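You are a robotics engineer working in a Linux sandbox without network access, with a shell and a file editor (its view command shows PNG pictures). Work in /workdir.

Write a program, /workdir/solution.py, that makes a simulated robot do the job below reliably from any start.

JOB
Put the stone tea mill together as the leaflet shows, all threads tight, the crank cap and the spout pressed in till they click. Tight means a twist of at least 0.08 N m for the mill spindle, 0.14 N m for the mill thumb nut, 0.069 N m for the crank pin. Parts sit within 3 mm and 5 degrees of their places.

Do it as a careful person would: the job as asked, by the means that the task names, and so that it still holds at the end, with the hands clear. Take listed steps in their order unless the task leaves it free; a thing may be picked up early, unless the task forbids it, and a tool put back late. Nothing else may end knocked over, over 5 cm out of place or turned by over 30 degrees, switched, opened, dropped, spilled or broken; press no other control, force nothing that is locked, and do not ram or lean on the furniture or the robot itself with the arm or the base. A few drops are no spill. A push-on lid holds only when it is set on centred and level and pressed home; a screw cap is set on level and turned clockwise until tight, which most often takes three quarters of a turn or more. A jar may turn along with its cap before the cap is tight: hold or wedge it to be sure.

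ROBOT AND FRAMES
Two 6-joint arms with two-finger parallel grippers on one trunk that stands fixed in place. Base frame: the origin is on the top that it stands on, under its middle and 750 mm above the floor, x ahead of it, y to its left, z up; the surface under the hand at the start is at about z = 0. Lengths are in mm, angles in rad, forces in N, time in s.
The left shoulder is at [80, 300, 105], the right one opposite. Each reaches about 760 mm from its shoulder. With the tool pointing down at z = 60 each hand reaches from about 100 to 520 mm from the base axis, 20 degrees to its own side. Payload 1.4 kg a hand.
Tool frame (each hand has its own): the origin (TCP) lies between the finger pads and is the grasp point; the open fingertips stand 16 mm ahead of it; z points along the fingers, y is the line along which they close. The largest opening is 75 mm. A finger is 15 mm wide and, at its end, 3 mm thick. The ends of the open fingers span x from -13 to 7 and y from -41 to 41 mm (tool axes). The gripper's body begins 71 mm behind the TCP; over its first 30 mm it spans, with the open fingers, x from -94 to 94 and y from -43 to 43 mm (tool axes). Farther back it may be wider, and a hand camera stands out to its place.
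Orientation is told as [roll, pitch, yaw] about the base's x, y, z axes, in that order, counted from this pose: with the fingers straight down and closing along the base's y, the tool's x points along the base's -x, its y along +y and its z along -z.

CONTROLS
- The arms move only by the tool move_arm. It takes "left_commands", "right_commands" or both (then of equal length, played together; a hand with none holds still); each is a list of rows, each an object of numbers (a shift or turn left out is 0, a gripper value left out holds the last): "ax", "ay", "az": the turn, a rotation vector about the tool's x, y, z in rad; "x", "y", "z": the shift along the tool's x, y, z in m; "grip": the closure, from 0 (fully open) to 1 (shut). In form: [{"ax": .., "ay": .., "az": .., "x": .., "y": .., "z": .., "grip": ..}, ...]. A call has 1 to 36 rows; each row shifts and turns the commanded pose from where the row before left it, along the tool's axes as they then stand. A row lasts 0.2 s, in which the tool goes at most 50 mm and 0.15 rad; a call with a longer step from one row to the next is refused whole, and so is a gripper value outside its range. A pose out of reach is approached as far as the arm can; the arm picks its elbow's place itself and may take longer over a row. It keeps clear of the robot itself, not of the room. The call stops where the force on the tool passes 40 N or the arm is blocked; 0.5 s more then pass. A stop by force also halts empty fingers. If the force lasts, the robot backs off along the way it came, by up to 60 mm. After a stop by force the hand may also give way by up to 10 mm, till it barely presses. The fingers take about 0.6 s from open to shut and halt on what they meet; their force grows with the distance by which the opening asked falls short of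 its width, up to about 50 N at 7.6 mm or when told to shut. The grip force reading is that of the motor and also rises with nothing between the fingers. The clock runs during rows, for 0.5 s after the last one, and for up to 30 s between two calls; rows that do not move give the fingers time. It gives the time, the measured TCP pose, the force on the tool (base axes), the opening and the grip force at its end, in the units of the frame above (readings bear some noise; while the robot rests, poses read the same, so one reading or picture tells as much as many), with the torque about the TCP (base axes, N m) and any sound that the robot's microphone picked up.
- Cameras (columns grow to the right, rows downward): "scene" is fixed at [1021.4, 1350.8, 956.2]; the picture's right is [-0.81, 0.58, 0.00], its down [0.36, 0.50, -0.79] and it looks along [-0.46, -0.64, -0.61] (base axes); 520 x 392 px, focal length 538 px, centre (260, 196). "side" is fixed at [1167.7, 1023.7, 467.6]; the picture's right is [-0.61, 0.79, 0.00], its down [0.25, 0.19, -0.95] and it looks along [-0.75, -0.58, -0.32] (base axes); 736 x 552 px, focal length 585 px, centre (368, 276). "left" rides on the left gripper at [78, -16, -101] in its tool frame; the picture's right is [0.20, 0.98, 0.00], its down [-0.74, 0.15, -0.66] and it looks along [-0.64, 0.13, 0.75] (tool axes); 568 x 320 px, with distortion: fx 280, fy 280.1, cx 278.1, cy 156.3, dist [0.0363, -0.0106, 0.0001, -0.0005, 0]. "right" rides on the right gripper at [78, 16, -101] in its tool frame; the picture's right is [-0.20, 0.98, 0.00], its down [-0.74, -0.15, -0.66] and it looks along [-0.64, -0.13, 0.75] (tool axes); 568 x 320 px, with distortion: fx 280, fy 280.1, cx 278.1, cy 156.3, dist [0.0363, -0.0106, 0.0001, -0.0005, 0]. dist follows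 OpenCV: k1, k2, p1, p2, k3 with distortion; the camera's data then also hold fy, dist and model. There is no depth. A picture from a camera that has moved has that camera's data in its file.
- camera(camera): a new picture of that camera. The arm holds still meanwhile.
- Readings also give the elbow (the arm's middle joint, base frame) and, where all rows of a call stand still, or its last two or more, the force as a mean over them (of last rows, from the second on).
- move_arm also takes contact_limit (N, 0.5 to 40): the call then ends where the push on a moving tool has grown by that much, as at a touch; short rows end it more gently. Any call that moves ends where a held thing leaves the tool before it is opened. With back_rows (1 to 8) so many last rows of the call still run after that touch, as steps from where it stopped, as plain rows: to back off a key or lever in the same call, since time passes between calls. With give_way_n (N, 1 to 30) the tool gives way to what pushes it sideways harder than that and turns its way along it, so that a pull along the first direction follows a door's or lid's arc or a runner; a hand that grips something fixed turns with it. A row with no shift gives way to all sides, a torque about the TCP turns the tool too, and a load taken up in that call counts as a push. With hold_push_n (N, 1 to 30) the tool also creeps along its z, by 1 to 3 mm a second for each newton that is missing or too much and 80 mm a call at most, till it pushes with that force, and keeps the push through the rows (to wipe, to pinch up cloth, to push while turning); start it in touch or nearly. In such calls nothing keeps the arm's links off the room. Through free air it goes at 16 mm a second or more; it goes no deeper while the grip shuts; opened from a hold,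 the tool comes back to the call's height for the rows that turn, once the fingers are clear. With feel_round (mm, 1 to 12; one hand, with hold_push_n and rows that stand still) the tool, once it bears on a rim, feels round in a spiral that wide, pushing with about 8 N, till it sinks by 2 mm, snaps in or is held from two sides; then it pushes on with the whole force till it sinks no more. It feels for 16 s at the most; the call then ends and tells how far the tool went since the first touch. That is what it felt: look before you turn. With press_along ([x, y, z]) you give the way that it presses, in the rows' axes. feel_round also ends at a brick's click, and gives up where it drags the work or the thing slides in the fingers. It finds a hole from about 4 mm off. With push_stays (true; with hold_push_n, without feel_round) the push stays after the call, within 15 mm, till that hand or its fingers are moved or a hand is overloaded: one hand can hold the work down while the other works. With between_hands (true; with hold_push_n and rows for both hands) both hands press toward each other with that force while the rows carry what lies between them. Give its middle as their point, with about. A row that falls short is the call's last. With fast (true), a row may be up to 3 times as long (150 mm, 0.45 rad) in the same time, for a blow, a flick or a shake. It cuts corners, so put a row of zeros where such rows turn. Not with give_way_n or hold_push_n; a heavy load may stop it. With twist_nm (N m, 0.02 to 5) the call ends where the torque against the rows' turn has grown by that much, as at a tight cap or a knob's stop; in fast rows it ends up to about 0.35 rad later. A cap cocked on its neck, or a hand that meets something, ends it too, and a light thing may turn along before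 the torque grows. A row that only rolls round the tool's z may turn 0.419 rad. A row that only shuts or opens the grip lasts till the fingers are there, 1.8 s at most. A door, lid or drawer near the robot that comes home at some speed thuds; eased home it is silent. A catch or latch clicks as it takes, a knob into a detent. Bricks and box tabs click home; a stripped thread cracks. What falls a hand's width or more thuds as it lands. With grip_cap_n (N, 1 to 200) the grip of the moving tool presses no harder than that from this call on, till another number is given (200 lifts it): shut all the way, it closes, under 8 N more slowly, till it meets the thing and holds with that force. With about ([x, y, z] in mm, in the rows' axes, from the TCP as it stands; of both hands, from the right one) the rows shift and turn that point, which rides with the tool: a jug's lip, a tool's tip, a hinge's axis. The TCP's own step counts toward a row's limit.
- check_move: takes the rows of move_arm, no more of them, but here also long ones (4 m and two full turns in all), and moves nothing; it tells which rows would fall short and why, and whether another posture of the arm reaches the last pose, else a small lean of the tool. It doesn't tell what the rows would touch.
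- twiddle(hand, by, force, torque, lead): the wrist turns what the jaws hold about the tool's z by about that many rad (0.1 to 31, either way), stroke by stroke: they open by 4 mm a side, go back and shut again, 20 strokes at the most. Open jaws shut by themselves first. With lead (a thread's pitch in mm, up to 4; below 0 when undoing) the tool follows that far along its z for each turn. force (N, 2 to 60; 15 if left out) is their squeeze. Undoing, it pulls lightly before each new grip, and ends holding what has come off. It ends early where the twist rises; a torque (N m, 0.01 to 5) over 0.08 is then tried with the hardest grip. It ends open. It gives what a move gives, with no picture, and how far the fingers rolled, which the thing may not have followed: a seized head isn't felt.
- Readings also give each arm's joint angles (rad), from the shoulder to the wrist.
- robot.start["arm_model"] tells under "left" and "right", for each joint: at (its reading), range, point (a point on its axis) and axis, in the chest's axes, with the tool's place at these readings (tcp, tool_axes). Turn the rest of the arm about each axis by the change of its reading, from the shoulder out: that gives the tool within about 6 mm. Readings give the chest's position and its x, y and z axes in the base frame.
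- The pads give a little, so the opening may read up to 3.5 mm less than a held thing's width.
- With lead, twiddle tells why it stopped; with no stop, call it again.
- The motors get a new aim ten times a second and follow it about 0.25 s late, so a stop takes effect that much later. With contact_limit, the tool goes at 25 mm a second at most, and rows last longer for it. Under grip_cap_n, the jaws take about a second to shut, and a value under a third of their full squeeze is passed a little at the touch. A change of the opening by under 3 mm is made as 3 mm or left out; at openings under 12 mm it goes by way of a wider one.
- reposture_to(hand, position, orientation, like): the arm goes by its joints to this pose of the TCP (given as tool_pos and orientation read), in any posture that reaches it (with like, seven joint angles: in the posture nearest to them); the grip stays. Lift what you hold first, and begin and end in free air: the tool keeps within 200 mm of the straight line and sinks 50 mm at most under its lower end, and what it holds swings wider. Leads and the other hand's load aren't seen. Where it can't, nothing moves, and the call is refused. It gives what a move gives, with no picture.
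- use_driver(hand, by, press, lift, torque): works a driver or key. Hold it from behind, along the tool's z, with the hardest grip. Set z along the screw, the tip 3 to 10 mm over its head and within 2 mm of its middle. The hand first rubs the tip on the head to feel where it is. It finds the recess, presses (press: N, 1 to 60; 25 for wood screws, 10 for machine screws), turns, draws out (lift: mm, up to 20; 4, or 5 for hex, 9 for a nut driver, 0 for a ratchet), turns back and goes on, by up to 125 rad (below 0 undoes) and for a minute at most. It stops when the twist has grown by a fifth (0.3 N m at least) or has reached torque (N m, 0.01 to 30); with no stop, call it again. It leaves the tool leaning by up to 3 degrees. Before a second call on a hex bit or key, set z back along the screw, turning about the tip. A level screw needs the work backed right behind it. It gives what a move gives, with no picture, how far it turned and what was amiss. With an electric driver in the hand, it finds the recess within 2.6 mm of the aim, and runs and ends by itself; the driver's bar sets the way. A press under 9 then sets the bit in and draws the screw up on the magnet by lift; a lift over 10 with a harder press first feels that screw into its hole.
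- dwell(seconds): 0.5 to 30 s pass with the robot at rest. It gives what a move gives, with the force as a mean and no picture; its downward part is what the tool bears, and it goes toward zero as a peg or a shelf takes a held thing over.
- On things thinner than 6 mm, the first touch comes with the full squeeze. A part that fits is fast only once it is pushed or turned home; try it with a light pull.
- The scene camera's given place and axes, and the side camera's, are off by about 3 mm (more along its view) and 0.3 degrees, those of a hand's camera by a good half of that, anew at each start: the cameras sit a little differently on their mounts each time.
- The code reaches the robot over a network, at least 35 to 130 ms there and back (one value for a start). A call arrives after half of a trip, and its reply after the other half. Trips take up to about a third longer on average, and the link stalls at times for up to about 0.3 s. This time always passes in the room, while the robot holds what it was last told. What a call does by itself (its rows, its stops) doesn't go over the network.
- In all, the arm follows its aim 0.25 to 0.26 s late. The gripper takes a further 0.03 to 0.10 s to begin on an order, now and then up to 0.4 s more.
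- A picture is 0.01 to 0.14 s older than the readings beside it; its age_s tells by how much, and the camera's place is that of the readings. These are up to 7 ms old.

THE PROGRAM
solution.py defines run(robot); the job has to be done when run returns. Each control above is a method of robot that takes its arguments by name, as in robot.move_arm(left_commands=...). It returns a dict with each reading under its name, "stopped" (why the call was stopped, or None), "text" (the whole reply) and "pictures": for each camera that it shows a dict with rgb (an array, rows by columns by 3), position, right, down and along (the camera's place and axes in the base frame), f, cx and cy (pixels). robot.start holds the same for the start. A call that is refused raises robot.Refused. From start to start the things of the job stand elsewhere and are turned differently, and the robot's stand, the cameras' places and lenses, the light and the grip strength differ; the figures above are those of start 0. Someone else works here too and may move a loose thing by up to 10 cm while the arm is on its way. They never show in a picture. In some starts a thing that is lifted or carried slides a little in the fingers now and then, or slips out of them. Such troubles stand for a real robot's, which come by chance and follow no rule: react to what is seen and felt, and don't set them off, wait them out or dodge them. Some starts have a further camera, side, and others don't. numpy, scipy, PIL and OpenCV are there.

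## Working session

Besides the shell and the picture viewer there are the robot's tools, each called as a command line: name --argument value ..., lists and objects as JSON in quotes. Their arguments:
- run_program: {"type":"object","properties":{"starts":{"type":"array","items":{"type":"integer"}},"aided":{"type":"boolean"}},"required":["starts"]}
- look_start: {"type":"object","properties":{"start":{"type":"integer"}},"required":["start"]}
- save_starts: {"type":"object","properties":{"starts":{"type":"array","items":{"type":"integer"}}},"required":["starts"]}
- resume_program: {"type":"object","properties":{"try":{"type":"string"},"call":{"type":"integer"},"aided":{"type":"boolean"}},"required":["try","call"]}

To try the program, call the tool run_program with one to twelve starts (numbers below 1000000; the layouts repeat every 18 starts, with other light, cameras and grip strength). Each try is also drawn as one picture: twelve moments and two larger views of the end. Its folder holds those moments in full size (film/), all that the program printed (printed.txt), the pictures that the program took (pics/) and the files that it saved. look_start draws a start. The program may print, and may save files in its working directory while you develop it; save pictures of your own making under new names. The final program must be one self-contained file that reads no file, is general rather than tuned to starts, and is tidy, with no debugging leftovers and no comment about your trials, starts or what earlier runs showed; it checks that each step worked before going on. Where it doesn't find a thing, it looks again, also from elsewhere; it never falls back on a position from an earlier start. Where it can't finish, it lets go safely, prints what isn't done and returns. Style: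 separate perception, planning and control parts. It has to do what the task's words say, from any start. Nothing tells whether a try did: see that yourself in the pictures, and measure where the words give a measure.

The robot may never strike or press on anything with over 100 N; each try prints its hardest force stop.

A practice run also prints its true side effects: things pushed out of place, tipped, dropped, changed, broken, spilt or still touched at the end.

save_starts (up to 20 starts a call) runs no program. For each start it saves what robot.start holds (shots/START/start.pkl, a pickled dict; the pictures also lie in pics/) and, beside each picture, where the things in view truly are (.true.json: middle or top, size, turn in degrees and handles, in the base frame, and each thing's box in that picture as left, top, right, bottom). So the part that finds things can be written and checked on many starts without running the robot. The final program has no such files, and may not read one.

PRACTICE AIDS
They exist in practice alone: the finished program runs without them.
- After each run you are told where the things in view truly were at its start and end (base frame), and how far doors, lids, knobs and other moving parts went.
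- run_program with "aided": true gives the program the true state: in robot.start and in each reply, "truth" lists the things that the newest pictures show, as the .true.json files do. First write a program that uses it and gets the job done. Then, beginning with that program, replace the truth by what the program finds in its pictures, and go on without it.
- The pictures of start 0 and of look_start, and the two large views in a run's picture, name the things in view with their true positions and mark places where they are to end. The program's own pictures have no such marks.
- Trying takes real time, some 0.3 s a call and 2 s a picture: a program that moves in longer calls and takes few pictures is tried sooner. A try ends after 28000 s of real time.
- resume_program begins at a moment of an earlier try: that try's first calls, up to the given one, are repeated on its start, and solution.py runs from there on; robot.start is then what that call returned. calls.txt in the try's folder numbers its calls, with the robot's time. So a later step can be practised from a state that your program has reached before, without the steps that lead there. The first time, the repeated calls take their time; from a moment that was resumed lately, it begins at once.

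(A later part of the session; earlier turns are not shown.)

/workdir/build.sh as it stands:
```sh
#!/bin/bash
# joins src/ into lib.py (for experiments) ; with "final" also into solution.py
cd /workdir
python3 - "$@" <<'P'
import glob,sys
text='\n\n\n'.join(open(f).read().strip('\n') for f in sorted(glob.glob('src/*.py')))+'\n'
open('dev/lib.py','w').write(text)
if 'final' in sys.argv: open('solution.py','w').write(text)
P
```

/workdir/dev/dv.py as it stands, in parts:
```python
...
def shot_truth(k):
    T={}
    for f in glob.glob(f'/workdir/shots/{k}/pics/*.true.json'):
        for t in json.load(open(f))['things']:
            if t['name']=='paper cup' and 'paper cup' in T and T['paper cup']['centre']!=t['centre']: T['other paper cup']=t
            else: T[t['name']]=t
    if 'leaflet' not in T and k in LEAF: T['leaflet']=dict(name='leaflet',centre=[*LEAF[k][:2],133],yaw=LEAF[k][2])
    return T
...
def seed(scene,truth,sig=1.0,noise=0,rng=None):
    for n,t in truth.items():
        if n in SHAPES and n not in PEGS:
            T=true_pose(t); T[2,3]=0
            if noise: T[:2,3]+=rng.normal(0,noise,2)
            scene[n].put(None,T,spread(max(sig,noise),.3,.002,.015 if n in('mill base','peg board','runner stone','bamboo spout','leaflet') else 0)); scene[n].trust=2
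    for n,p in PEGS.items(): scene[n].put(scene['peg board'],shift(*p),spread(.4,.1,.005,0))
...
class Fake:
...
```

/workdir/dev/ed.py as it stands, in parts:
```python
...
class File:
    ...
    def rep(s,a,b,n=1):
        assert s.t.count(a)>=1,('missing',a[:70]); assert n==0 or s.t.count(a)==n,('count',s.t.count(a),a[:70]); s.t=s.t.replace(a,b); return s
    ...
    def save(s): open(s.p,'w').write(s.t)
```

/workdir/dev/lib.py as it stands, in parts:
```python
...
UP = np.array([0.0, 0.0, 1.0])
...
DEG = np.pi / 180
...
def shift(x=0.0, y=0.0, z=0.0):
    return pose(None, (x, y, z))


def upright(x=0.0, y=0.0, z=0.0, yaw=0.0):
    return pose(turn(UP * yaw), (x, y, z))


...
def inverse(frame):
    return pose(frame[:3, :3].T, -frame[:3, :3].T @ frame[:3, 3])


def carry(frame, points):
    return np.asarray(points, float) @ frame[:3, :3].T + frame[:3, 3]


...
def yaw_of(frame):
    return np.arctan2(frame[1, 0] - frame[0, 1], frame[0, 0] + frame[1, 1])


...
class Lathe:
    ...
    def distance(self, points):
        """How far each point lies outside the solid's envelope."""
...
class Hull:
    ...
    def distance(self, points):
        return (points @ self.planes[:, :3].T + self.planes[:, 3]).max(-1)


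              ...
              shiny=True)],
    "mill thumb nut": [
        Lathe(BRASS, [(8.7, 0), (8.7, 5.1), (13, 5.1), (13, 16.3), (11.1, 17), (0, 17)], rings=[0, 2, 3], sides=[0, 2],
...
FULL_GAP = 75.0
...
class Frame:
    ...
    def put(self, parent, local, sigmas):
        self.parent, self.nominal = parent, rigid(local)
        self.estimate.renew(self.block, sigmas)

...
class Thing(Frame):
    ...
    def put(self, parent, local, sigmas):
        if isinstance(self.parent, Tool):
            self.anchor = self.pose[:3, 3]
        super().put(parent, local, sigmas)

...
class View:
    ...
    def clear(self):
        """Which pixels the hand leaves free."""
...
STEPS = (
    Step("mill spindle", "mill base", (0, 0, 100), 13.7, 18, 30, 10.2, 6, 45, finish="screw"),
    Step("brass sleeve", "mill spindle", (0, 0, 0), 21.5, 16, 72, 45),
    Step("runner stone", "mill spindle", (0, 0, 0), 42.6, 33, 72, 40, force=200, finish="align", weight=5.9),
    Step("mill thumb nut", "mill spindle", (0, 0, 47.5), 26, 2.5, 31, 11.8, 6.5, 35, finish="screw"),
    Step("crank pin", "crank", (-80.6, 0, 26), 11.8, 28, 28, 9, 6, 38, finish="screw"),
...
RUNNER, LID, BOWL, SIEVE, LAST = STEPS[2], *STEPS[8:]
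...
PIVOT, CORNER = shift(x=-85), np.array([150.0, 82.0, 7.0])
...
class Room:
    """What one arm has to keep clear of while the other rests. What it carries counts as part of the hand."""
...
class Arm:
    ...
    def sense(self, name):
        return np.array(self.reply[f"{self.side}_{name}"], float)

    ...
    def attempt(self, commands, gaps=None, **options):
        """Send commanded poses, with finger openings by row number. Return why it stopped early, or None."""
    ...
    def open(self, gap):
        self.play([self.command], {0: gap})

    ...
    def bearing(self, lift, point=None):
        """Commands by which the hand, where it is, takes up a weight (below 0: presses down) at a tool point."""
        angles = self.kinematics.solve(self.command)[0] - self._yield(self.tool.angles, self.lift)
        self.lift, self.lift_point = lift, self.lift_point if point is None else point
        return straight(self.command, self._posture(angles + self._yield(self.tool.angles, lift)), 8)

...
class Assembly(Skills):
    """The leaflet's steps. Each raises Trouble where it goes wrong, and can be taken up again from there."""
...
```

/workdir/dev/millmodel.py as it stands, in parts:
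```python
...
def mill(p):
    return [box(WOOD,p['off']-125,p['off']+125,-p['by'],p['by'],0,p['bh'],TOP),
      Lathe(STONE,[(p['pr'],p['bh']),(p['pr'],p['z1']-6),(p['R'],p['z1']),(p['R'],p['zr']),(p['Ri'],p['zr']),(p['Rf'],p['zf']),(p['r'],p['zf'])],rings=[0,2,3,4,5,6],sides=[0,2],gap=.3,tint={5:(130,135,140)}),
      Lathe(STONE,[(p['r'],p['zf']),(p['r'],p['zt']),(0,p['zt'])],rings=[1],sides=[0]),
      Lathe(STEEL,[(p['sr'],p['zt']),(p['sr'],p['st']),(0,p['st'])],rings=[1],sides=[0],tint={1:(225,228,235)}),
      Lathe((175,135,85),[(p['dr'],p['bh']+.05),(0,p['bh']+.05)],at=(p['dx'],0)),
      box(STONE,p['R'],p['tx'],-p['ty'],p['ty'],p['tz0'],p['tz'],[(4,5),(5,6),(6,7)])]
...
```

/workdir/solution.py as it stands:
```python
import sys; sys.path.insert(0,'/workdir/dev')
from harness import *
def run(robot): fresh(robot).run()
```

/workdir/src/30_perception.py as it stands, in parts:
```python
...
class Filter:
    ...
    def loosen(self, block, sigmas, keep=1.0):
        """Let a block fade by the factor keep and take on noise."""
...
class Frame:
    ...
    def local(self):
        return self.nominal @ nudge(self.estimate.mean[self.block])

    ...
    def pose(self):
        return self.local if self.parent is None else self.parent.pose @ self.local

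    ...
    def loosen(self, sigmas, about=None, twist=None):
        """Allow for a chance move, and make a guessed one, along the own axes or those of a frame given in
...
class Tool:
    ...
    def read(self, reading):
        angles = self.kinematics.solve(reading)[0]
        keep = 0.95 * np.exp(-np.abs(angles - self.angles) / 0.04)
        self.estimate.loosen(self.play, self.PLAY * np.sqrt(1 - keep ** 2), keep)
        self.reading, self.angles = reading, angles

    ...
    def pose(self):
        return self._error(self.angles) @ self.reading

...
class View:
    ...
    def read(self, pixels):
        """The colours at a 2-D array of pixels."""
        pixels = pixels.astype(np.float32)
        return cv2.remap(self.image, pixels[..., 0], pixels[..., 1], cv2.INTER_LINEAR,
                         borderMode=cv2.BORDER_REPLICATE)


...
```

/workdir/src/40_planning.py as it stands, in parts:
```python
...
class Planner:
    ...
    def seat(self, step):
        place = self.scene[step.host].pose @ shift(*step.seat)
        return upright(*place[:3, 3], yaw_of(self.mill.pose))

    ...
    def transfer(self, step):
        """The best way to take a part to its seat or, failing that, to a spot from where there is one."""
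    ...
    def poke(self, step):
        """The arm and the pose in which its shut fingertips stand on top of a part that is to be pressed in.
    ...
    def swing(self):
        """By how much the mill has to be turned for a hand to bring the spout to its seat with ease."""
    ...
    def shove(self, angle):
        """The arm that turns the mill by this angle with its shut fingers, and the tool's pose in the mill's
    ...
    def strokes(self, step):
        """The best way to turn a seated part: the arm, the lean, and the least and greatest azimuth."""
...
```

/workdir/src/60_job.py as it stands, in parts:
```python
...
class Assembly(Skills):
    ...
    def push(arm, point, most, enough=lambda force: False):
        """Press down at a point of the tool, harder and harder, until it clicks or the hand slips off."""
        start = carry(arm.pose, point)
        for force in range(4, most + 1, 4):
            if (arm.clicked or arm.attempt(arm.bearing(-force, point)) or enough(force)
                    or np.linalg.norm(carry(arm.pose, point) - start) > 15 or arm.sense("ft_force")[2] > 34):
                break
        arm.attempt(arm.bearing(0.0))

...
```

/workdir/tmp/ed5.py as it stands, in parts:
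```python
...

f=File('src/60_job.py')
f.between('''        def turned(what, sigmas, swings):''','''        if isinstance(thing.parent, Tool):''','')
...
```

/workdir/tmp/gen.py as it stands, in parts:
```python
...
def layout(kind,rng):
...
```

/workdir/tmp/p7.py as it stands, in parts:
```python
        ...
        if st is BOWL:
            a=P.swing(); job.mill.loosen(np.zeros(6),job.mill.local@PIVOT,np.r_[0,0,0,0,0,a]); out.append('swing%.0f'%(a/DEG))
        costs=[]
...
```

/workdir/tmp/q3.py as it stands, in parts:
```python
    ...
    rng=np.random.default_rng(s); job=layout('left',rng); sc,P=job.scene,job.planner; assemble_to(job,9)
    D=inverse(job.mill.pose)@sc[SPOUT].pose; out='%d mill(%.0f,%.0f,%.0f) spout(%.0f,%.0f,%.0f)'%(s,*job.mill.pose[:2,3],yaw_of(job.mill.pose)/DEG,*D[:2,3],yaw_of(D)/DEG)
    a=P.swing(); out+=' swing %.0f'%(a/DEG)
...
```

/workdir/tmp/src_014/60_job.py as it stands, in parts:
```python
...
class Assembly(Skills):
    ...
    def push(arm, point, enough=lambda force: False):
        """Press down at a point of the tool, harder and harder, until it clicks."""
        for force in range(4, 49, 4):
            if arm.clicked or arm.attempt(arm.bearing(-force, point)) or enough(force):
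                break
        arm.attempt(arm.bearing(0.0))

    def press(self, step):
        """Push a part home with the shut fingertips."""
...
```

```bash
cd /workdir && for r in runs/01[458]_start*; do echo -n "$(basename $r): "; grep -i "click\|snap" $r/log.txt | grep -v TROUBLE | awk '{print $1,$3,$4,$7,$8}' | tr '\n' ';'; echo " fails: $(grep -c "doesn't click" $r/log.txt)"; done; sed -n '/===== 6/,/===== 7/p' runs/018_start67/log.txt | cut -c1-200 | grep -v "^ *[0-9]* *look" | sed -n '110,130p'
```

```text
014_start36: 623 l set_on.push lag(33.7,11.8,29.2) F(0,-0,14); fails: 0
014_start37:  fails: 0
014_start38: 620 r set_on.push lag(20.2,36.3,45.8) F(2,2,15);802 r press.push lag(13.2,21.1,25.9) F(-0,-3,21); fails: 0
014_start39: 602 l set_on.push lag(55.2,21.8,57.4) F(1,1,12);780 l press.push lag(3.1,0.8,28.9) F(-1,-0,14); fails: 0
014_start40: 572 l set_on.push lag(46.2,27.6,43.4) F(0,-0,23);812 l press.push lag(1.6,-4.0,17.0) F(-1,-2,11); fails: 0
014_start41: 603 l set_on.push lag(64.8,42.7,52.2) F(2,2,25); fails: 0
014_start42: 568 l press.push lag(46.0,36.1,47.1) F(2,-0,21); fails: 0
014_start43: 564 r press.push lag(26.0,3.4,25.9) F(0,1,16);732 r press.push lag(-16.0,-0.1,-1.1) F(1,-1,7); fails: 0
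014_start44: 550 r set_on.push lag(31.3,33.6,52.2) F(-0,1,18);715 r press.push lag(6.7,12.9,17.5) F(-0,-1,12); fails: 0
014_start45:  fails: 0
014_start46:  fails: 0
014_start47: 521 r set_on.push lag(34.9,2.5,32.1) F(0,1,15); fails: 0
015_start48: 562 r set_on.push lag(38.5,30.9,54.6) F(0,1,22);748 r press.push lag(5.6,14.6,27.5) F(-2,-0,17); fails: 0
015_start49: 518 r set_on.push lag(40.2,67.5,64.4) F(0,5,28);736 r press.push lag(5.4,9.0,17.2) F(0,-2,13); fails: 0
015_start50: 586 l set_on.push lag(58.6,21.7,40.2) F(-1,0,19);876 l press.push lag(-2.2,-7.8,25.2) F(-3,-1,17); fails: 0
015_start51: 599 r set_on.push lag(35.6,55.8,71.0) F(0,3,17);797 r press.push lag(13.5,17.9,27.6) F(-0,1,12); fails: 0
015_start52: 547 r set_on.push lag(45.7,61.8,74.3) F(-0,2,19);718 r press.push lag(5.5,16.6,22.7) F(0,-1,12); fails: 0
015_start53: 571 r set_on.push lag(37.1,47.9,64.9) F(0,2,18); fails: 0
015_start54: 519 l set_on.push lag(8.8,2.2,13.8) F(-0,-1,3);753 l press.push lag(5.6,-3.6,34.9) F(-1,-0,22); fails: 0
015_start55: 597 r set_on.push lag(47.4,66.1,88.1) F(1,3,23); fails: 0
015_start56: 666 r set_on.push lag(16.6,30.3,41.9) F(-1,1,12);866 r press.push lag(6.5,7.4,23.3) F(0,-2,12); fails: 0
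015_start57: 595 l set_on.push lag(42.4,15.8,38.1) F(1,1,13);752 l press.push lag(14.1,9.1,29.7) F(-1,1,14); fails: 0
015_start58: 574 l set_on.push lag(67.1,41.3,56.4) F(0,-1,25);798 l press.push lag(0.2,-3.2,15.8) F(-1,-1,9); fails: 0
015_start59: 577 l set_on.push lag(39.9,23.5,44.0) F(0,0,20);864 l press.push lag(4.0,-1.1,29.7) F(-1,0,19); fails: 0
018_start60:  fails: 0
018_start61: 539 r set_on.push lag(46.4,3.1,37.6) F(0,-0,21);699 r press.push lag(7.8,2.8,31.0) F(-1,1,18); fails: 0
018_start62: 603 r set_on.push lag(33.1,33.2,52.9) F(0,0,14);807 r press.push lag(6.2,12.4,19.1) F(-2,-3,15); fails: 0
018_start63: 551 l set_on.push lag(26.0,14.4,32.5) F(0,0,14); fails: 0
018_start64: 550 r set_on.push lag(32.9,38.7,58.4) F(0,2,15);720 r press.push lag(9.2,13.0,23.6) F(-2,0,11); fails: 0
018_start65: 516 r set_on.push lag(46.4,1.8,37.5) F(-0,0,21);679 r press.push lag(3.1,1.0,20.1) F(-2,0,12); fails: 0
018_start66: 581 r set_on.push lag(23.7,23.4,44.5) F(-3,1,18);778 r press.push lag(2.1,11.8,25.1) F(-0,0,14); fails: 0
018_start67: 656 r press.push lag(56.3,64.6,76.9) F(2,2,26);829 r press.push lag(9.3,8.0,19.3) F(-1,-1,11); fails: 3
018_start68: 568 l set_on.push lag(7.4,2.9,9.9) F(0,-1,6);815 l press.push lag(0.3,-10.2,30.3) F(-2,-1,20); fails: 0
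018_start69: 612 r set_on.push lag(41.5,53.5,70.9) F(2,2,16);797 r press.push lag(11.5,14.8,30.2) F(0,2,11); fails: 0
018_start70: 555 r set_on.push lag(66.2,91.7,91.2) F(0,3,26);743 r press.push lag(8.0,14.9,27.4) F(1,-1,15); fails: 0
018_start71: 575 r set_on.push lag(39.2,46.7,69.4) F(0,1,18);739 r press.push lag(13.2,30.0,40.2) F(-1,1,21); fails: 0
 651 1176.5 r press.push           n3  p(275,-30,214) lag(16.5,16.6,35.6) F(-1,-1,8) Tz0.03 g0.0/38  
 652 1177.8 r press.push           n3  p(275,-30,213) lag(24.2,25.2,48.0) F(0,2,14) Tz0.00 g0.0/37  
 653 1179.0 r press.push           n3  p(274,-31,212) lag(32.3,34.2,58.3) F(-2,0,16) Tz-0.01 g0.0/38  
 654 1180.2 r press.push           n3  p(273,-31,207) lag(40.1,43.5,63.7) F(0,-0,18) Tz0.04 g0.0/38  
 655 1181.5 r press.push           n3  p(272,-32,205) lag(48.1,52.6,70.8) F(1,2,23) Tz0.02 g0.0/37  
 656 1182.5 r press.push           n2  p(271,-30,203) lag(56.3,64.6,76.9) F(2,2,26) Tz0.02 g0.0/37  heard: snap
 657 1186.2 r press.push           n15 p(276,-32,216) lag(4.5,2.4,9.7) F(-2,-2,2) Tz-0.04 g0.0/37  
 658 1187.2 r press.slide          n2  p(273,-35,227) lag(1.6,-0.7,0.3) F(-1,-2,-1) Tz0.02 g0.0/37  
 659 1188.3 r press.go             n2  p(261,-43,251) lag(1.4,0.9,-2.0) F(1,0,-1) Tz0.02 g0.0/37  
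 660        need crank=0.89 guesses 0 moved (-0.0,-0.0,-0.0) 0.0deg
 660        need cap=0.92 guesses 0 moved (0.3,-0.2,-1.1) 0.7deg
DONE crank cap call 660 t 1188 in mill (-74.1,30.4,182.8) yaw -22
SAVED s6 call 660 t 1188.3
===== 7 copper hopper
```

```bash
cd /workdir && python3 - <<'P'
import sys; sys.path.insert(0,'dev')
from ed import File
File('src/60_job.py').rep('''            if (arm.clicked or arm.attempt(arm.bearing(-force, point)) or enough(force)
                    or np.linalg.norm(carry(arm.pose, point) - start) > 15 or arm.sense("ft_force")[2] > 34):
                break
''','''            if arm.clicked or arm.attempt(arm.bearing(-force, point)) or enough(force):
                break
            if np.linalg.norm(carry(arm.pose, point) - start) > 12 + force / 3 or arm.sense("ft_force")[2] > 34:
                break
''').save()
P
sed -n '/===== 10/,$p' runs/018_start69/log.txt | cut -c1-330 | grep -v "^ *[0-9]* *look " | head -60; grep -c CHECK runs/018_*/log.txt
```

```text
===== 10 powder sieve
        plan transfer right cost 0.7 stop False cpu0.2
   CHECK right hand would fall short: row 30 (row 30: the arm would meet the robot's body; short by 4.0 mm and 0.0 rad; no clear posture reaches the last pose from here)
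   CHECK right hand would fall short: row 30 (row 30: the arm would meet the robot's body; short by 4.0 mm and 0.0 rad; no clear posture reaches the last pose from here)
   CHECK right hand would fall short: row 30 (row 30: the arm would meet the robot's body; short by 4.0 mm and 0.0 rad; no clear posture reaches the last pose from here)
   CHECK right hand would fall short: row 30 (row 30: the arm would meet the robot's body; short by 7.0 mm and 0.0 rad; no clear posture reaches the last pose from here)
   CHECK right hand would fall short: row 30 (row 30: the arm would meet the robot's body; short by 8.0 mm and 0.0 rad; no clear posture reaches the last pose from here)
  NO WAY right (286,-235,76) -> (186,190,81) (array([21.63, 47.06]), array([0.65, 0.54])) routes 47
TROUBLE powder sieve | the right arm has no clear way | call 720 in bring.pick.reach_for.travel
SAVED t720 call 720 t 1146.3
 721 1151.1 r recover.pause        n3  p(287,-234,76) lag(-0.5,3.9,-2.3) F(-0,1,-0) Tz-0.01 g71.5/0  
 722 1151.8 r let_go.open          n1  p(287,-234,76) lag(-0.5,3.9,-2.2) F(0,1,0) Tz0.00 g71.5/0  
 723 1153.2 r let_go.go            n4  p(281,-252,122) lag(0.5,5.1,-3.0) F(-0,0,-1) Tz0.00 g71.5/0  
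        plan transfer right cost 1.1 stop False cpu0.2
   CHECK right hand would fall short: row 26 (row 26: the arm would meet the robot's body; short by 23.0 mm and 0.0 rad; no clear posture reaches the last pose from here)
   CHECK right hand would fall short: row 30 (row 30: the arm would meet the robot's body; short by 25.0 mm and 0.0 rad; no clear posture reaches the last pose from here)
   CHECK right hand would fall short: row 29 (row 29: the arm would meet the robot's body; short by 23.0 mm and 0.0 rad; no clear posture reaches the last pose from here)
   CHECK right hand would fall short: row 30 (row 30: the arm would meet the robot's body; short by 26.0 mm and 0.0 rad; no clear posture reaches the last pose from here)
   CHECK right hand would fall short: row 29 (row 29: the arm would meet the robot's body; short by 23.0 mm and 0.0 rad; no clear posture reaches the last pose from here)
  NO WAY right (281,-252,122) -> (168,169,72) (array([58.64, 25.1 ]), array([0.42, 1.13])) routes 45
TROUBLE powder sieve | the right arm has no clear way | call 728 in bring.pick.reach_for.travel
SAVED t728 call 728 t 1153.2
 729 1157.5 r recover.pause        n3  p(281,-253,123) lag(0.0,4.6,-2.0) F(0,-0,-0) Tz-0.03 g71.5/0  
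        plan transfer right cost 2.3 stop False cpu0.2
 731 1165.6 r reach_for.travel     n33 p(180,213,99) lag(0.4,4.9,13.6) F(2,3,1) Tz0.00 g74.6/0  
 732        need sieve=0.90 guesses 1 moved (-0.8,2.8,0.0) 0.0deg
        fingers fingers=0.52
 733 1167.0 r reach_for.go         n3  p(161,216,43) lag(-1.0,-4.5,-6.1) F(2,2,1) Tz0.00 g74.6/0  
 734        need sieve=1.00 guesses 0 moved (-0.4,-0.8,0.0) 0.0deg
 735 1168.0 r reach_for.go         n1  p(154,224,29) lag(-1.5,-4.2,-6.8) F(1,2,1) Tz0.02 g74.6/0  
 736 1168.7 r reach_for.go         n1  p(153,224,23) lag(-1.2,-4.8,-7.7) F(2,3,0) Tz0.01 g74.6/0  
 737 1170.3 r pick.close           n1  p(152,224,23) lag(-1.7,-4.4,-7.2) F(1,1,-0) Tz0.01 g56.9/23  
 738 1171.8 r pick.lift            n5  p(154,225,41) lag(-0.3,-4.0,-5.6) F(-2,-4,-1) Tz-0.02 g56.9/23  
 739 1173.0 r lift.go              n2  p(153,226,63) lag(0.6,-2.5,-5.9) F(0,-0,-0) Tz0.02 g56.9/23  
 740        need sieve=0.98 guesses 0 moved (-0.5,-0.3,0.5) 0.3deg
 743 1184.6 r set_on.travel        n48 p(297,-214,96) lag(1.1,-1.6,9.4) F(-0,-1,2) Tz0.01 g56.9/23 rel(2.0,1.2,34.3)(-1.2,-0.8)  
 744        need sieve=0.92 guesses 0 moved (-0.0,-0.0,-0.0) 0.1deg
 744        need base=0.88 guesses 0 moved (0.2,-0.1,0.0) 0.0deg
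 745 1185.8 r line_up.go           n2  p(293,-213,73) lag(0.3,-3.4,7.6) F(1,0,1) Tz-0.01 g56.9/22 rel(1.1,-3.5,11.3)(-0.6,0.6)  
 746 1186.6 r settle.slide         n1  p(294,-213,71) lag(-2.3,-3.7,5.0) F(-2,-0,-2) Tz0.00 g56.9/23 rel(0.5,-2.8,8.9)(-0.6,1.2)  
 747 1187.3 r settle.slide         n1  p(298,-213,73) lag(-1.0,-3.6,4.7) F(-0,-0,-1) Tz-0.01 g56.9/24 rel(-0.2,1.4,11.5)(-0.6,0.7)  
 748        need sieve=0.98 guesses 0 moved (-0.0,0.0,0.1) 0.0deg
 749 1188.5 r line_up.go           n1  p(297,-212,71) lag(0.1,-3.8,4.2) F(0,1,-1) Tz-0.01 g56.9/23 rel(-0.5,-0.2,9.2)(-0.1,0.8)  
 750 1189.8 r lower.slide          n4  p(296,-212,65) lag(-0.2,-3.9,9.1) F(0,-0,1) Tz0.02 g56.9/24 rel(-0.4,-0.8,2.7)(-0.1,0.4)  
 751 1190.8 r lower.slide          n2  p(295,-212,63) lag(-0.5,-3.4,14.6) F(0,-2,5) Tz0.05 g56.9/22 rel(-1.1,-1.2,1.6)(0.3,0.5)  
 752 1191.7 r let_go.open          n1  p(296,-212,60) lag(-0.2,-3.2,11.2) F(-0,0,2) Tz0.01 g72.0/0  
 753 1193.1 r let_go.go            n4  p(305,-229,101) lag(-2.6,-0.4,7.9) F(-1,1,-2) Tz-0.03 g72.0/0  
 754        need sieve=1.00 guesses 0 moved (-0.2,0.3,0.7) 0.1deg
DONE powder sieve call 754 t 1193 in mill (123.9,0.2,39.5) yaw 0
SAVED s10 call 754 t 1193.1
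===== 11 bamboo spout
        plan swing 0 deg cpu2.8
        plan transfer right cost 2.0 stop False cpu0.8
   CHECK right hand would fall short: row 10 (row 10: the arm would meet the robot's body; short by 37.0 mm and 0.0 rad; no clear posture reaches the last pose from here; it does with the tool turned by [-0.105, 0.227, 0.087] rad about the base axes)
   CHECK right hand would fall short: row 13 (row 13: the arm would meet the robot's body; short by 32.0 mm and 0.0 rad; another posture of the arm reaches the last pose)
   CHECK right hand would fall short: row 12 (row 12: the arm would meet the robot's body; short by 33.0 mm and 0.0 rad; another posture of the arm reaches the last pose)
   CHECK right hand would fall short: row 12 (row 12: the arm would meet the robot's body; short by 33.0 mm and 0.0 rad; no clear posture reaches the last pose from here; it does with the tool turned by [-0.105, 0.227, 0.087] rad about the base axes)
   CHECK right hand would fall short: row 14 (row 14: the arm would meet the robot's body; short by 40.0 mm and 0.0 rad; no clear posture reaches the last pose from here; it does with the tool turned by [-0.105, 0.227, 0.087] rad about the base axes)
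  NO WAY right (306,-229,101) -> (176,-252,80) (array([29.94, 11.39]), array([0.32, 0.27])) routes 21
TROUBLE bamboo spout | the right arm has no clear way | call 759 in bring.pick.reach_for.travel
runs/018_start60/log.txt:0
runs/018_start61/log.txt:0
runs/018_start62/log.txt:0
runs/018_start63/log.txt:0
runs/018_start64/log.txt:0
runs/018_start65/log.txt:0
runs/018_start66/log.txt:0
runs/018_start67/log.txt:0
runs/018_start68/log.txt:0
runs/018_start69/log.txt:15
runs/018_start70/log.txt:0
runs/018_start71/log.txt:0
```

```bash
cd /workdir && ./build.sh && cat > tmp/q7.py <<'P'
from gen import *
kind,seed0=sys.argv[1],int(sys.argv[2])
for s in range(seed0,seed0+int(sys.argv[3])):
    rng=np.random.default_rng(s); job=layout(kind,rng); sc,P=job.scene,job.planner
    out=[]; t0=time.time()
    for st in STEPS:
        th=sc[st.name]; nm=st.name.split()[-1]
        if st is BOWL:
            a=P.swing()
            if abs(a)>DEG:
                out.append('swing%.0f'%(a/DEG))
                try: P.shove(a)
                except Trouble: out.append('NOSHOVE')
                job.mill.loosen(np.zeros(6),job.mill.local@PIVOT,np.r_[0,0,0,0,0,a])
        try:
            t=P.transfer(st)
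            if t.cost>3.5 or t.stop is not None: out.append('%s:%.1f%s'%(nm,t.cost,'r'*(t.stop is not None)))
        except Trouble: out.append('FAIL-%s(%.0f,%.0f)'%(nm,*th.pose[:2,3]))
        th.put(sc[st.host],inverse(sc[st.host].pose)@P.seat(st),np.zeros(6))
        try:
            if st.finish in('screw','align'):
                arm,lean,lo,hi=P.strokes(st)
                if hi-lo<60*DEG: out.append('%s-stroke%.0f'%(nm,(hi-lo)/DEG))
            if st.finish=='press': P.poke(st)
            if st.prepare=='align': th.trust=0; k=th.nominal; th.nominal=None; P.strokes(RUNNER); th.nominal=k; th.trust=2
        except Trouble as e: out.append('FAIL '+str(e))
    print(kind,s,'mill(%.0f,%.0f,%.0f)'%(*job.mill.pose[:2,3],yaw_of(job.mill.pose)/DEG),' '.join(out),flush=True)
P
cd tmp; (OMP_NUM_THREADS=1 timeout 550 python3 q7.py mid 100 60 > q3a.txt 2>&1 & (OMP_NUM_THREADS=1 timeout 200 python3 q7.py right 200 20;OMP_NUM_THREADS=1 timeout 350 python3 q7.py left 300 30) > q3b.txt 2>&1; wait); cat q3a.txt q3b.txt
```

```text
mid 100 mill(309,-82,-92) spout:4.1r
mid 101 mill(316,-113,-87) spout:4.3r
mid 102 mill(263,-84,-87) 
mid 103 mill(273,-131,-93) 
mid 104 mill(309,-70,-93) stone:1.5r spout:4.1r
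mid 105 mill(295,-31,-94) stone:1.7r
mid 106 mill(319,-155,-94) spout:4.4r
mid 107 mill(296,-98,-90) 
mid 108 mill(310,-78,-94) bowl:2.0r
mid 109 mill(289,-51,-87) 
mid 110 mill(315,-93,-88) spout:4.0r
mid 111 mill(262,-138,-90) spout:6.0r
mid 112 mill(260,-50,-87) sieve:2.4r
mid 113 mill(257,-140,-94) spout:4.3r
mid 114 mill(301,-142,-91) spout:4.2r
mid 115 mill(300,-82,-90) 
mid 116 mill(264,-46,-85) spout:4.2r
mid 117 mill(312,-139,-89) spout:4.1r
mid 118 mill(315,-38,-92) spout:4.0r
mid 119 mill(317,-65,-87) 
mid 120 mill(310,-153,-92) spout:4.2r
mid 121 mill(295,-121,-87) 
mid 122 mill(308,-137,-91) spout:4.1r
mid 123 mill(298,-153,-93) spout:5.3r
mid 124 mill(305,-58,-85) 
mid 125 mill(310,-96,-91) 
mid 126 mill(252,-38,-94) bowl:2.6r
mid 127 mill(256,-133,-92) spout:4.3r
mid 128 mill(297,-99,-91) spout:4.0r
mid 129 mill(278,-130,-86) 
mid 130 mill(283,-150,-92) 
mid 131 mill(296,-82,-90) 
mid 132 mill(262,-55,-88) 
mid 133 mill(318,-93,-91) spout:5.6r
mid 134 mill(318,-94,-90) spout:4.2r
mid 135 mill(289,-124,-86) FAIL-spout(120,-208)
mid 136 mill(261,-151,-94) spout:4.6r
mid 137 mill(310,-124,-91) spout:4.1r
mid 138 mill(291,-58,-89) stone:1.7r
mid 139 mill(280,-85,-94) 
mid 140 mill(297,-79,-88) stone:1.7r spout:4.4r
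mid 141 mill(302,-30,-95) 
mid 142 mill(254,-146,-89) 
mid 143 mill(280,-33,-90) 
mid 144 mill(306,-152,-92) spout:5.2r
mid 145 mill(293,-125,-86) 
mid 146 mill(306,-111,-91) spout:4.3r
mid 147 mill(319,-58,-89) 
mid 148 mill(295,-89,-88) 
mid 149 mill(258,-126,-93) spout:4.1r
mid 150 mill(252,-39,-87) 
right 200 mill(303,-353,-95) spout:8.0r
right 201 mill(315,-359,-90) 
right 202 mill(292,-362,-87) cap:2.9r
right 203 mill(307,-366,-94) 
right 204 mill(299,-348,-89) 
right 205 mill(312,-371,-87) 
right 206 mill(310,-364,-85) 
right 207 mill(290,-360,-86) 
right 208 mill(313,-353,-93) 
right 209 mill(290,-357,-88) 
right 210 mill(305,-353,-91) spout:7.5r
right 211 mill(296,-365,-93) FAIL-spout(159,-341)
right 212 mill(300,-368,-90) cap:2.9r spout:8.9
right 213 mill(303,-352,-91) 
right 214 mill(283,-363,-95) 
right 215 mill(312,-378,-85) 
right 216 mill(312,-351,-91) spout:3.7
right 217 mill(310,-351,-88) 
right 218 mill(314,-356,-87) 
right 219 mill(304,-368,-87) cap:2.9r
left 300 mill(253,499,122) swing33 spout:4.7r
left 301 mill(268,471,103) swing15 spout:6.0r
left 302 mill(269,517,119) swing24 spout:10.5r
left 303 mill(249,487,117) swing24 spout:4.9r
left 304 mill(238,527,131) swing42
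left 305 mill(248,507,128) swing39 spout:5.4r
left 306 mill(251,481,104) swing18 spout:4.5
left 307 mill(253,508,125) swing33
left 308 mill(259,496,123) swing30
left 309 mill(262,454,110) swing15 spout:3.7
left 310 mill(235,527,137) swing45 spout:4.6r
left 311 mill(235,497,124) swing33
left 312 mill(253,479,121) swing30 spout:4.4r
left 313 mill(260,490,120) swing27 spout:5.0r
left 314 mill(263,512,126) swing33 spout:4.7r
left 315 mill(247,525,130) swing42 spout:5.9r
left 316 mill(286,451,113) swing18
left 317 mill(310,474,95) FAIL-hopper(133,686) FAIL-lid(158,767) bowl:3.0r FAIL-spout(489,569)
left 318 mill(262,513,131) swing36 spout:4.8r
left 319 mill(225,524,130) swing42 spout:4.8r
left 320 mill(251,510,126) swing39 spout:3.8
left 321 mill(246,529,129) swing39 spout:3.7
left 322 mill(244,493,118) swing30 spout:5.1r
left 323 mill(240,523,128) swing33 spout:5.2r
left 324 mill(238,502,124) swing33 spout:4.8r
left 325 mill(254,482,119) swing27 spout:4.8r
left 326 mill(239,496,121) swing27 spout:4.9r
left 327 mill(264,468,115) swing24 spout:4.6r
left 328 mill(275,484,117) swing24 spout:3.7
left 329 mill(257,478,105) swing18 spout:4.8
```

```bash
cd /workdir && grep -ho "heard: [a-z ,]*" runs/01[58]_start*/log.txt | sort | uniq -c; grep -H "thud\|crack" runs/01[58]_start*/log.txt | cut -c1-220
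```

```text
     43 heard: snap
      2 heard: thud
runs/015_start59/log.txt: 165  299.6 l set_on.travel        n17 p(368,819,282) lag(80.7,281.9,46.7) F(-1,-1,-1) Tz-0.06 g0.0/39 stopped in row 6 (left hand): the held thing left the tool; the commanded pose is now the me
runs/018_start70/log.txt: 695 1127.3 r set_on.travel        n23 p(196,-146,152) lag(-115.2,23.0,45.5) F(1,2,1) Tz-0.03 g0.3/0 stopped in row 11 (right hand): the held thing left the tool; the commanded pose is now the me
```

```bash
cd /workdir && for r in runs/018_start6[1-9] runs/018_start7*; do python3 - $r <<'P'
import sys,re
L=open(sys.argv[1]+'/log.txt').read().split('\n'); out=[]; cur=[]
for l in L:
    if re.search(r' [lr] (\w+\.)?screw ',l) and 'n1 ' not in l:
        m=re.search(r'Tz(-?[\d.]+) g([\d.]+)/(\d+)',l)
        if int(m.group(3))>10: cur.append((float(m.group(1)),'stop' in l))
    if l.startswith('DONE') and cur:
        out.append('%s n%d last %s'%(l.split(' call')[0].split()[-1],len(cur),' '.join('%.2f%s'%(t,'*'*s) for t,s in cur[-5:]))); cur=[]
print(sys.argv[1][-2:],' | '.join(out))
P
done
```

```text
61 spindle n15 last 0.03 0.06 -0.08* 0.15 0.20 | nut n20 last 0.04 0.04 -0.14* 0.26 0.24 | pin n27 last -0.11* 0.09 -0.06* 0.15 0.14
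62 spindle n15 last 0.02 0.01 -0.07* 0.18 0.20 | nut n20 last 0.06 0.06 -0.18* 0.24 0.26 | pin n27 last 0.20 0.08 -0.08* 0.23 0.23
63 spindle n15 last 0.02 -0.02 -0.09* 0.18 0.19 | nut n20 last 0.07 0.04 -0.14* 0.32 0.32 | pin n20 last 0.05 0.11 -0.14* 0.21 0.22
64 spindle n15 last 0.05 0.04 -0.16* 0.14 0.20 | nut n18 last 0.03 0.07 -0.16* 0.26 0.32 | pin n21 last 0.07 0.04 -0.12* 0.19 0.21
65 spindle n15 last 0.05 0.04 -0.07* 0.22 0.15 | nut n19 last 0.06 0.05 0.15 0.23 0.35 | pin n22 last -0.10* 0.12 -0.15* 0.14 0.20
66 spindle n15 last 0.06 0.06 -0.10* 0.22 0.17 | nut n20 last 0.07 0.06 -0.15* 0.26 0.30 | pin n21 last 0.05 0.08 -0.13* 0.17 0.18
67 spindle n15 last 0.06 0.05 -0.07* 0.23 0.19 | nut n16 last 0.05 0.10 0.14 0.18 0.25 | pin n25 last -0.09* 0.12 -0.03* 0.14 0.14
68 spindle n17 last 0.03 0.02 -0.11* 0.25 0.19 | nut n22 last 0.08 0.04 -0.12* 0.31 0.28 | pin n22 last 0.03 0.07 -0.10* 0.17 0.17
69 spindle n15 last 0.03 0.03 -0.15* 0.20 0.19 | nut n16 last 0.04 0.05 -0.16* 0.38 0.25 | pin n30 last 0.15 0.13 -0.10* 0.15 0.18
70 spindle n15 last 0.05 0.07 -0.09* 0.15 0.14 | nut n22 last -0.18* 0.12 -0.18* 0.23 0.24 | pin n22 last 0.05 0.04 -0.12* 0.19 0.17
71 spindle n15 last 0.01 0.02 -0.11* 0.22 0.19 | nut n21 last 0.09 0.06 -0.14* 0.24 0.24 | pin n21 last 0.05 0.06 -0.12* 0.18 0.20
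```

```bash
cd /workdir && cat > tmp/q8.py <<'P'
from gen import *
import lib
BOLD=[0]; _judge=Room.judge
def judge(s,*a,**k):
    r,m=_judge(s,*a,**k); return r+BOLD[0],m
Room.judge=judge
EXTRA=[24]
lib.opening=lambda st:min(st.width+EXTRA[0],FULL_GAP)
rng=np.random.default_rng(int(sys.argv[1])); N=int(sys.argv[2]); tot=0
for k in map(int,sys.argv[3:]):
    job=Assembly(Fake(k)); sc=job.scene; seed(sc,shot_truth(k)); P=job.planner
    job.finder.stands+=[p[:2] for t in sc.found if not t.parent for p in carry(t.pose,t.outline[t.outline[:,2]<5])]
    for st in STEPS:
        th=sc[st.name]
        if st is BOWL:
            a=P.swing(); job.mill.loosen(np.zeros(6),job.mill.local@PIVOT,np.r_[0,0,0,0,0,a])
        for n in range(N*(not th.parent or st.name in('mill thumb nut','crank cap'))):
            before=sc.state; board=th.parent
            while True:
                d=rng.uniform(30,100); a=rng.uniform(0,7); T=shift(d*np.cos(a),d*np.sin(a))@th.pose@upright(yaw=rng.uniform(-.4,.4))
                if board and board.distance(T[None,:3,3]-UP)[0]>0: continue
                if clear(sc,th,T,[board]): break
            th.put(None,T,np.zeros(6)); tot+=1
            try: P.transfer(st)
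            except Trouble:
                res=[]
                for b,e in((3,24),(0,14),(3,14),(6,14),(10,14)):
                    BOLD[0],EXTRA[0]=b,e
                    try: res.append('%.1f'%P.transfer(st).cost)
                    except Trouble: res.append('-')
                BOLD[0],EXTRA[0]=0,24
                near=min((o.distance(carry(T,th.outline)).min(),o.name) for o in sc.found if o is not th and o is not board)
                print(k,st.name,np.round(T[:2,3]),'r%.0f'%min(np.hypot(T[0,3]-60,abs(T[1,3])-300),999),'near %.0f %s'%near,res,flush=True)
            sc.state=before
        th.put(sc[st.host],inverse(sc[st.host].pose)@P.seat(st),np.zeros(6))
print('total',tot)
P
cd tmp; (OMP_NUM_THREADS=1 timeout 560 python3 q8.py 1 5 0 1 2 3 4 5 6 7 8 > q3a.txt 2>&1 & OMP_NUM_THREADS=1 timeout 560 python3 q8.py 2 5 9 10 11 12 13 14 15 16 17 > q3b.txt 2>&1; wait); cat q3a.txt q3b.txt
```

```text
total 360
total 360
```

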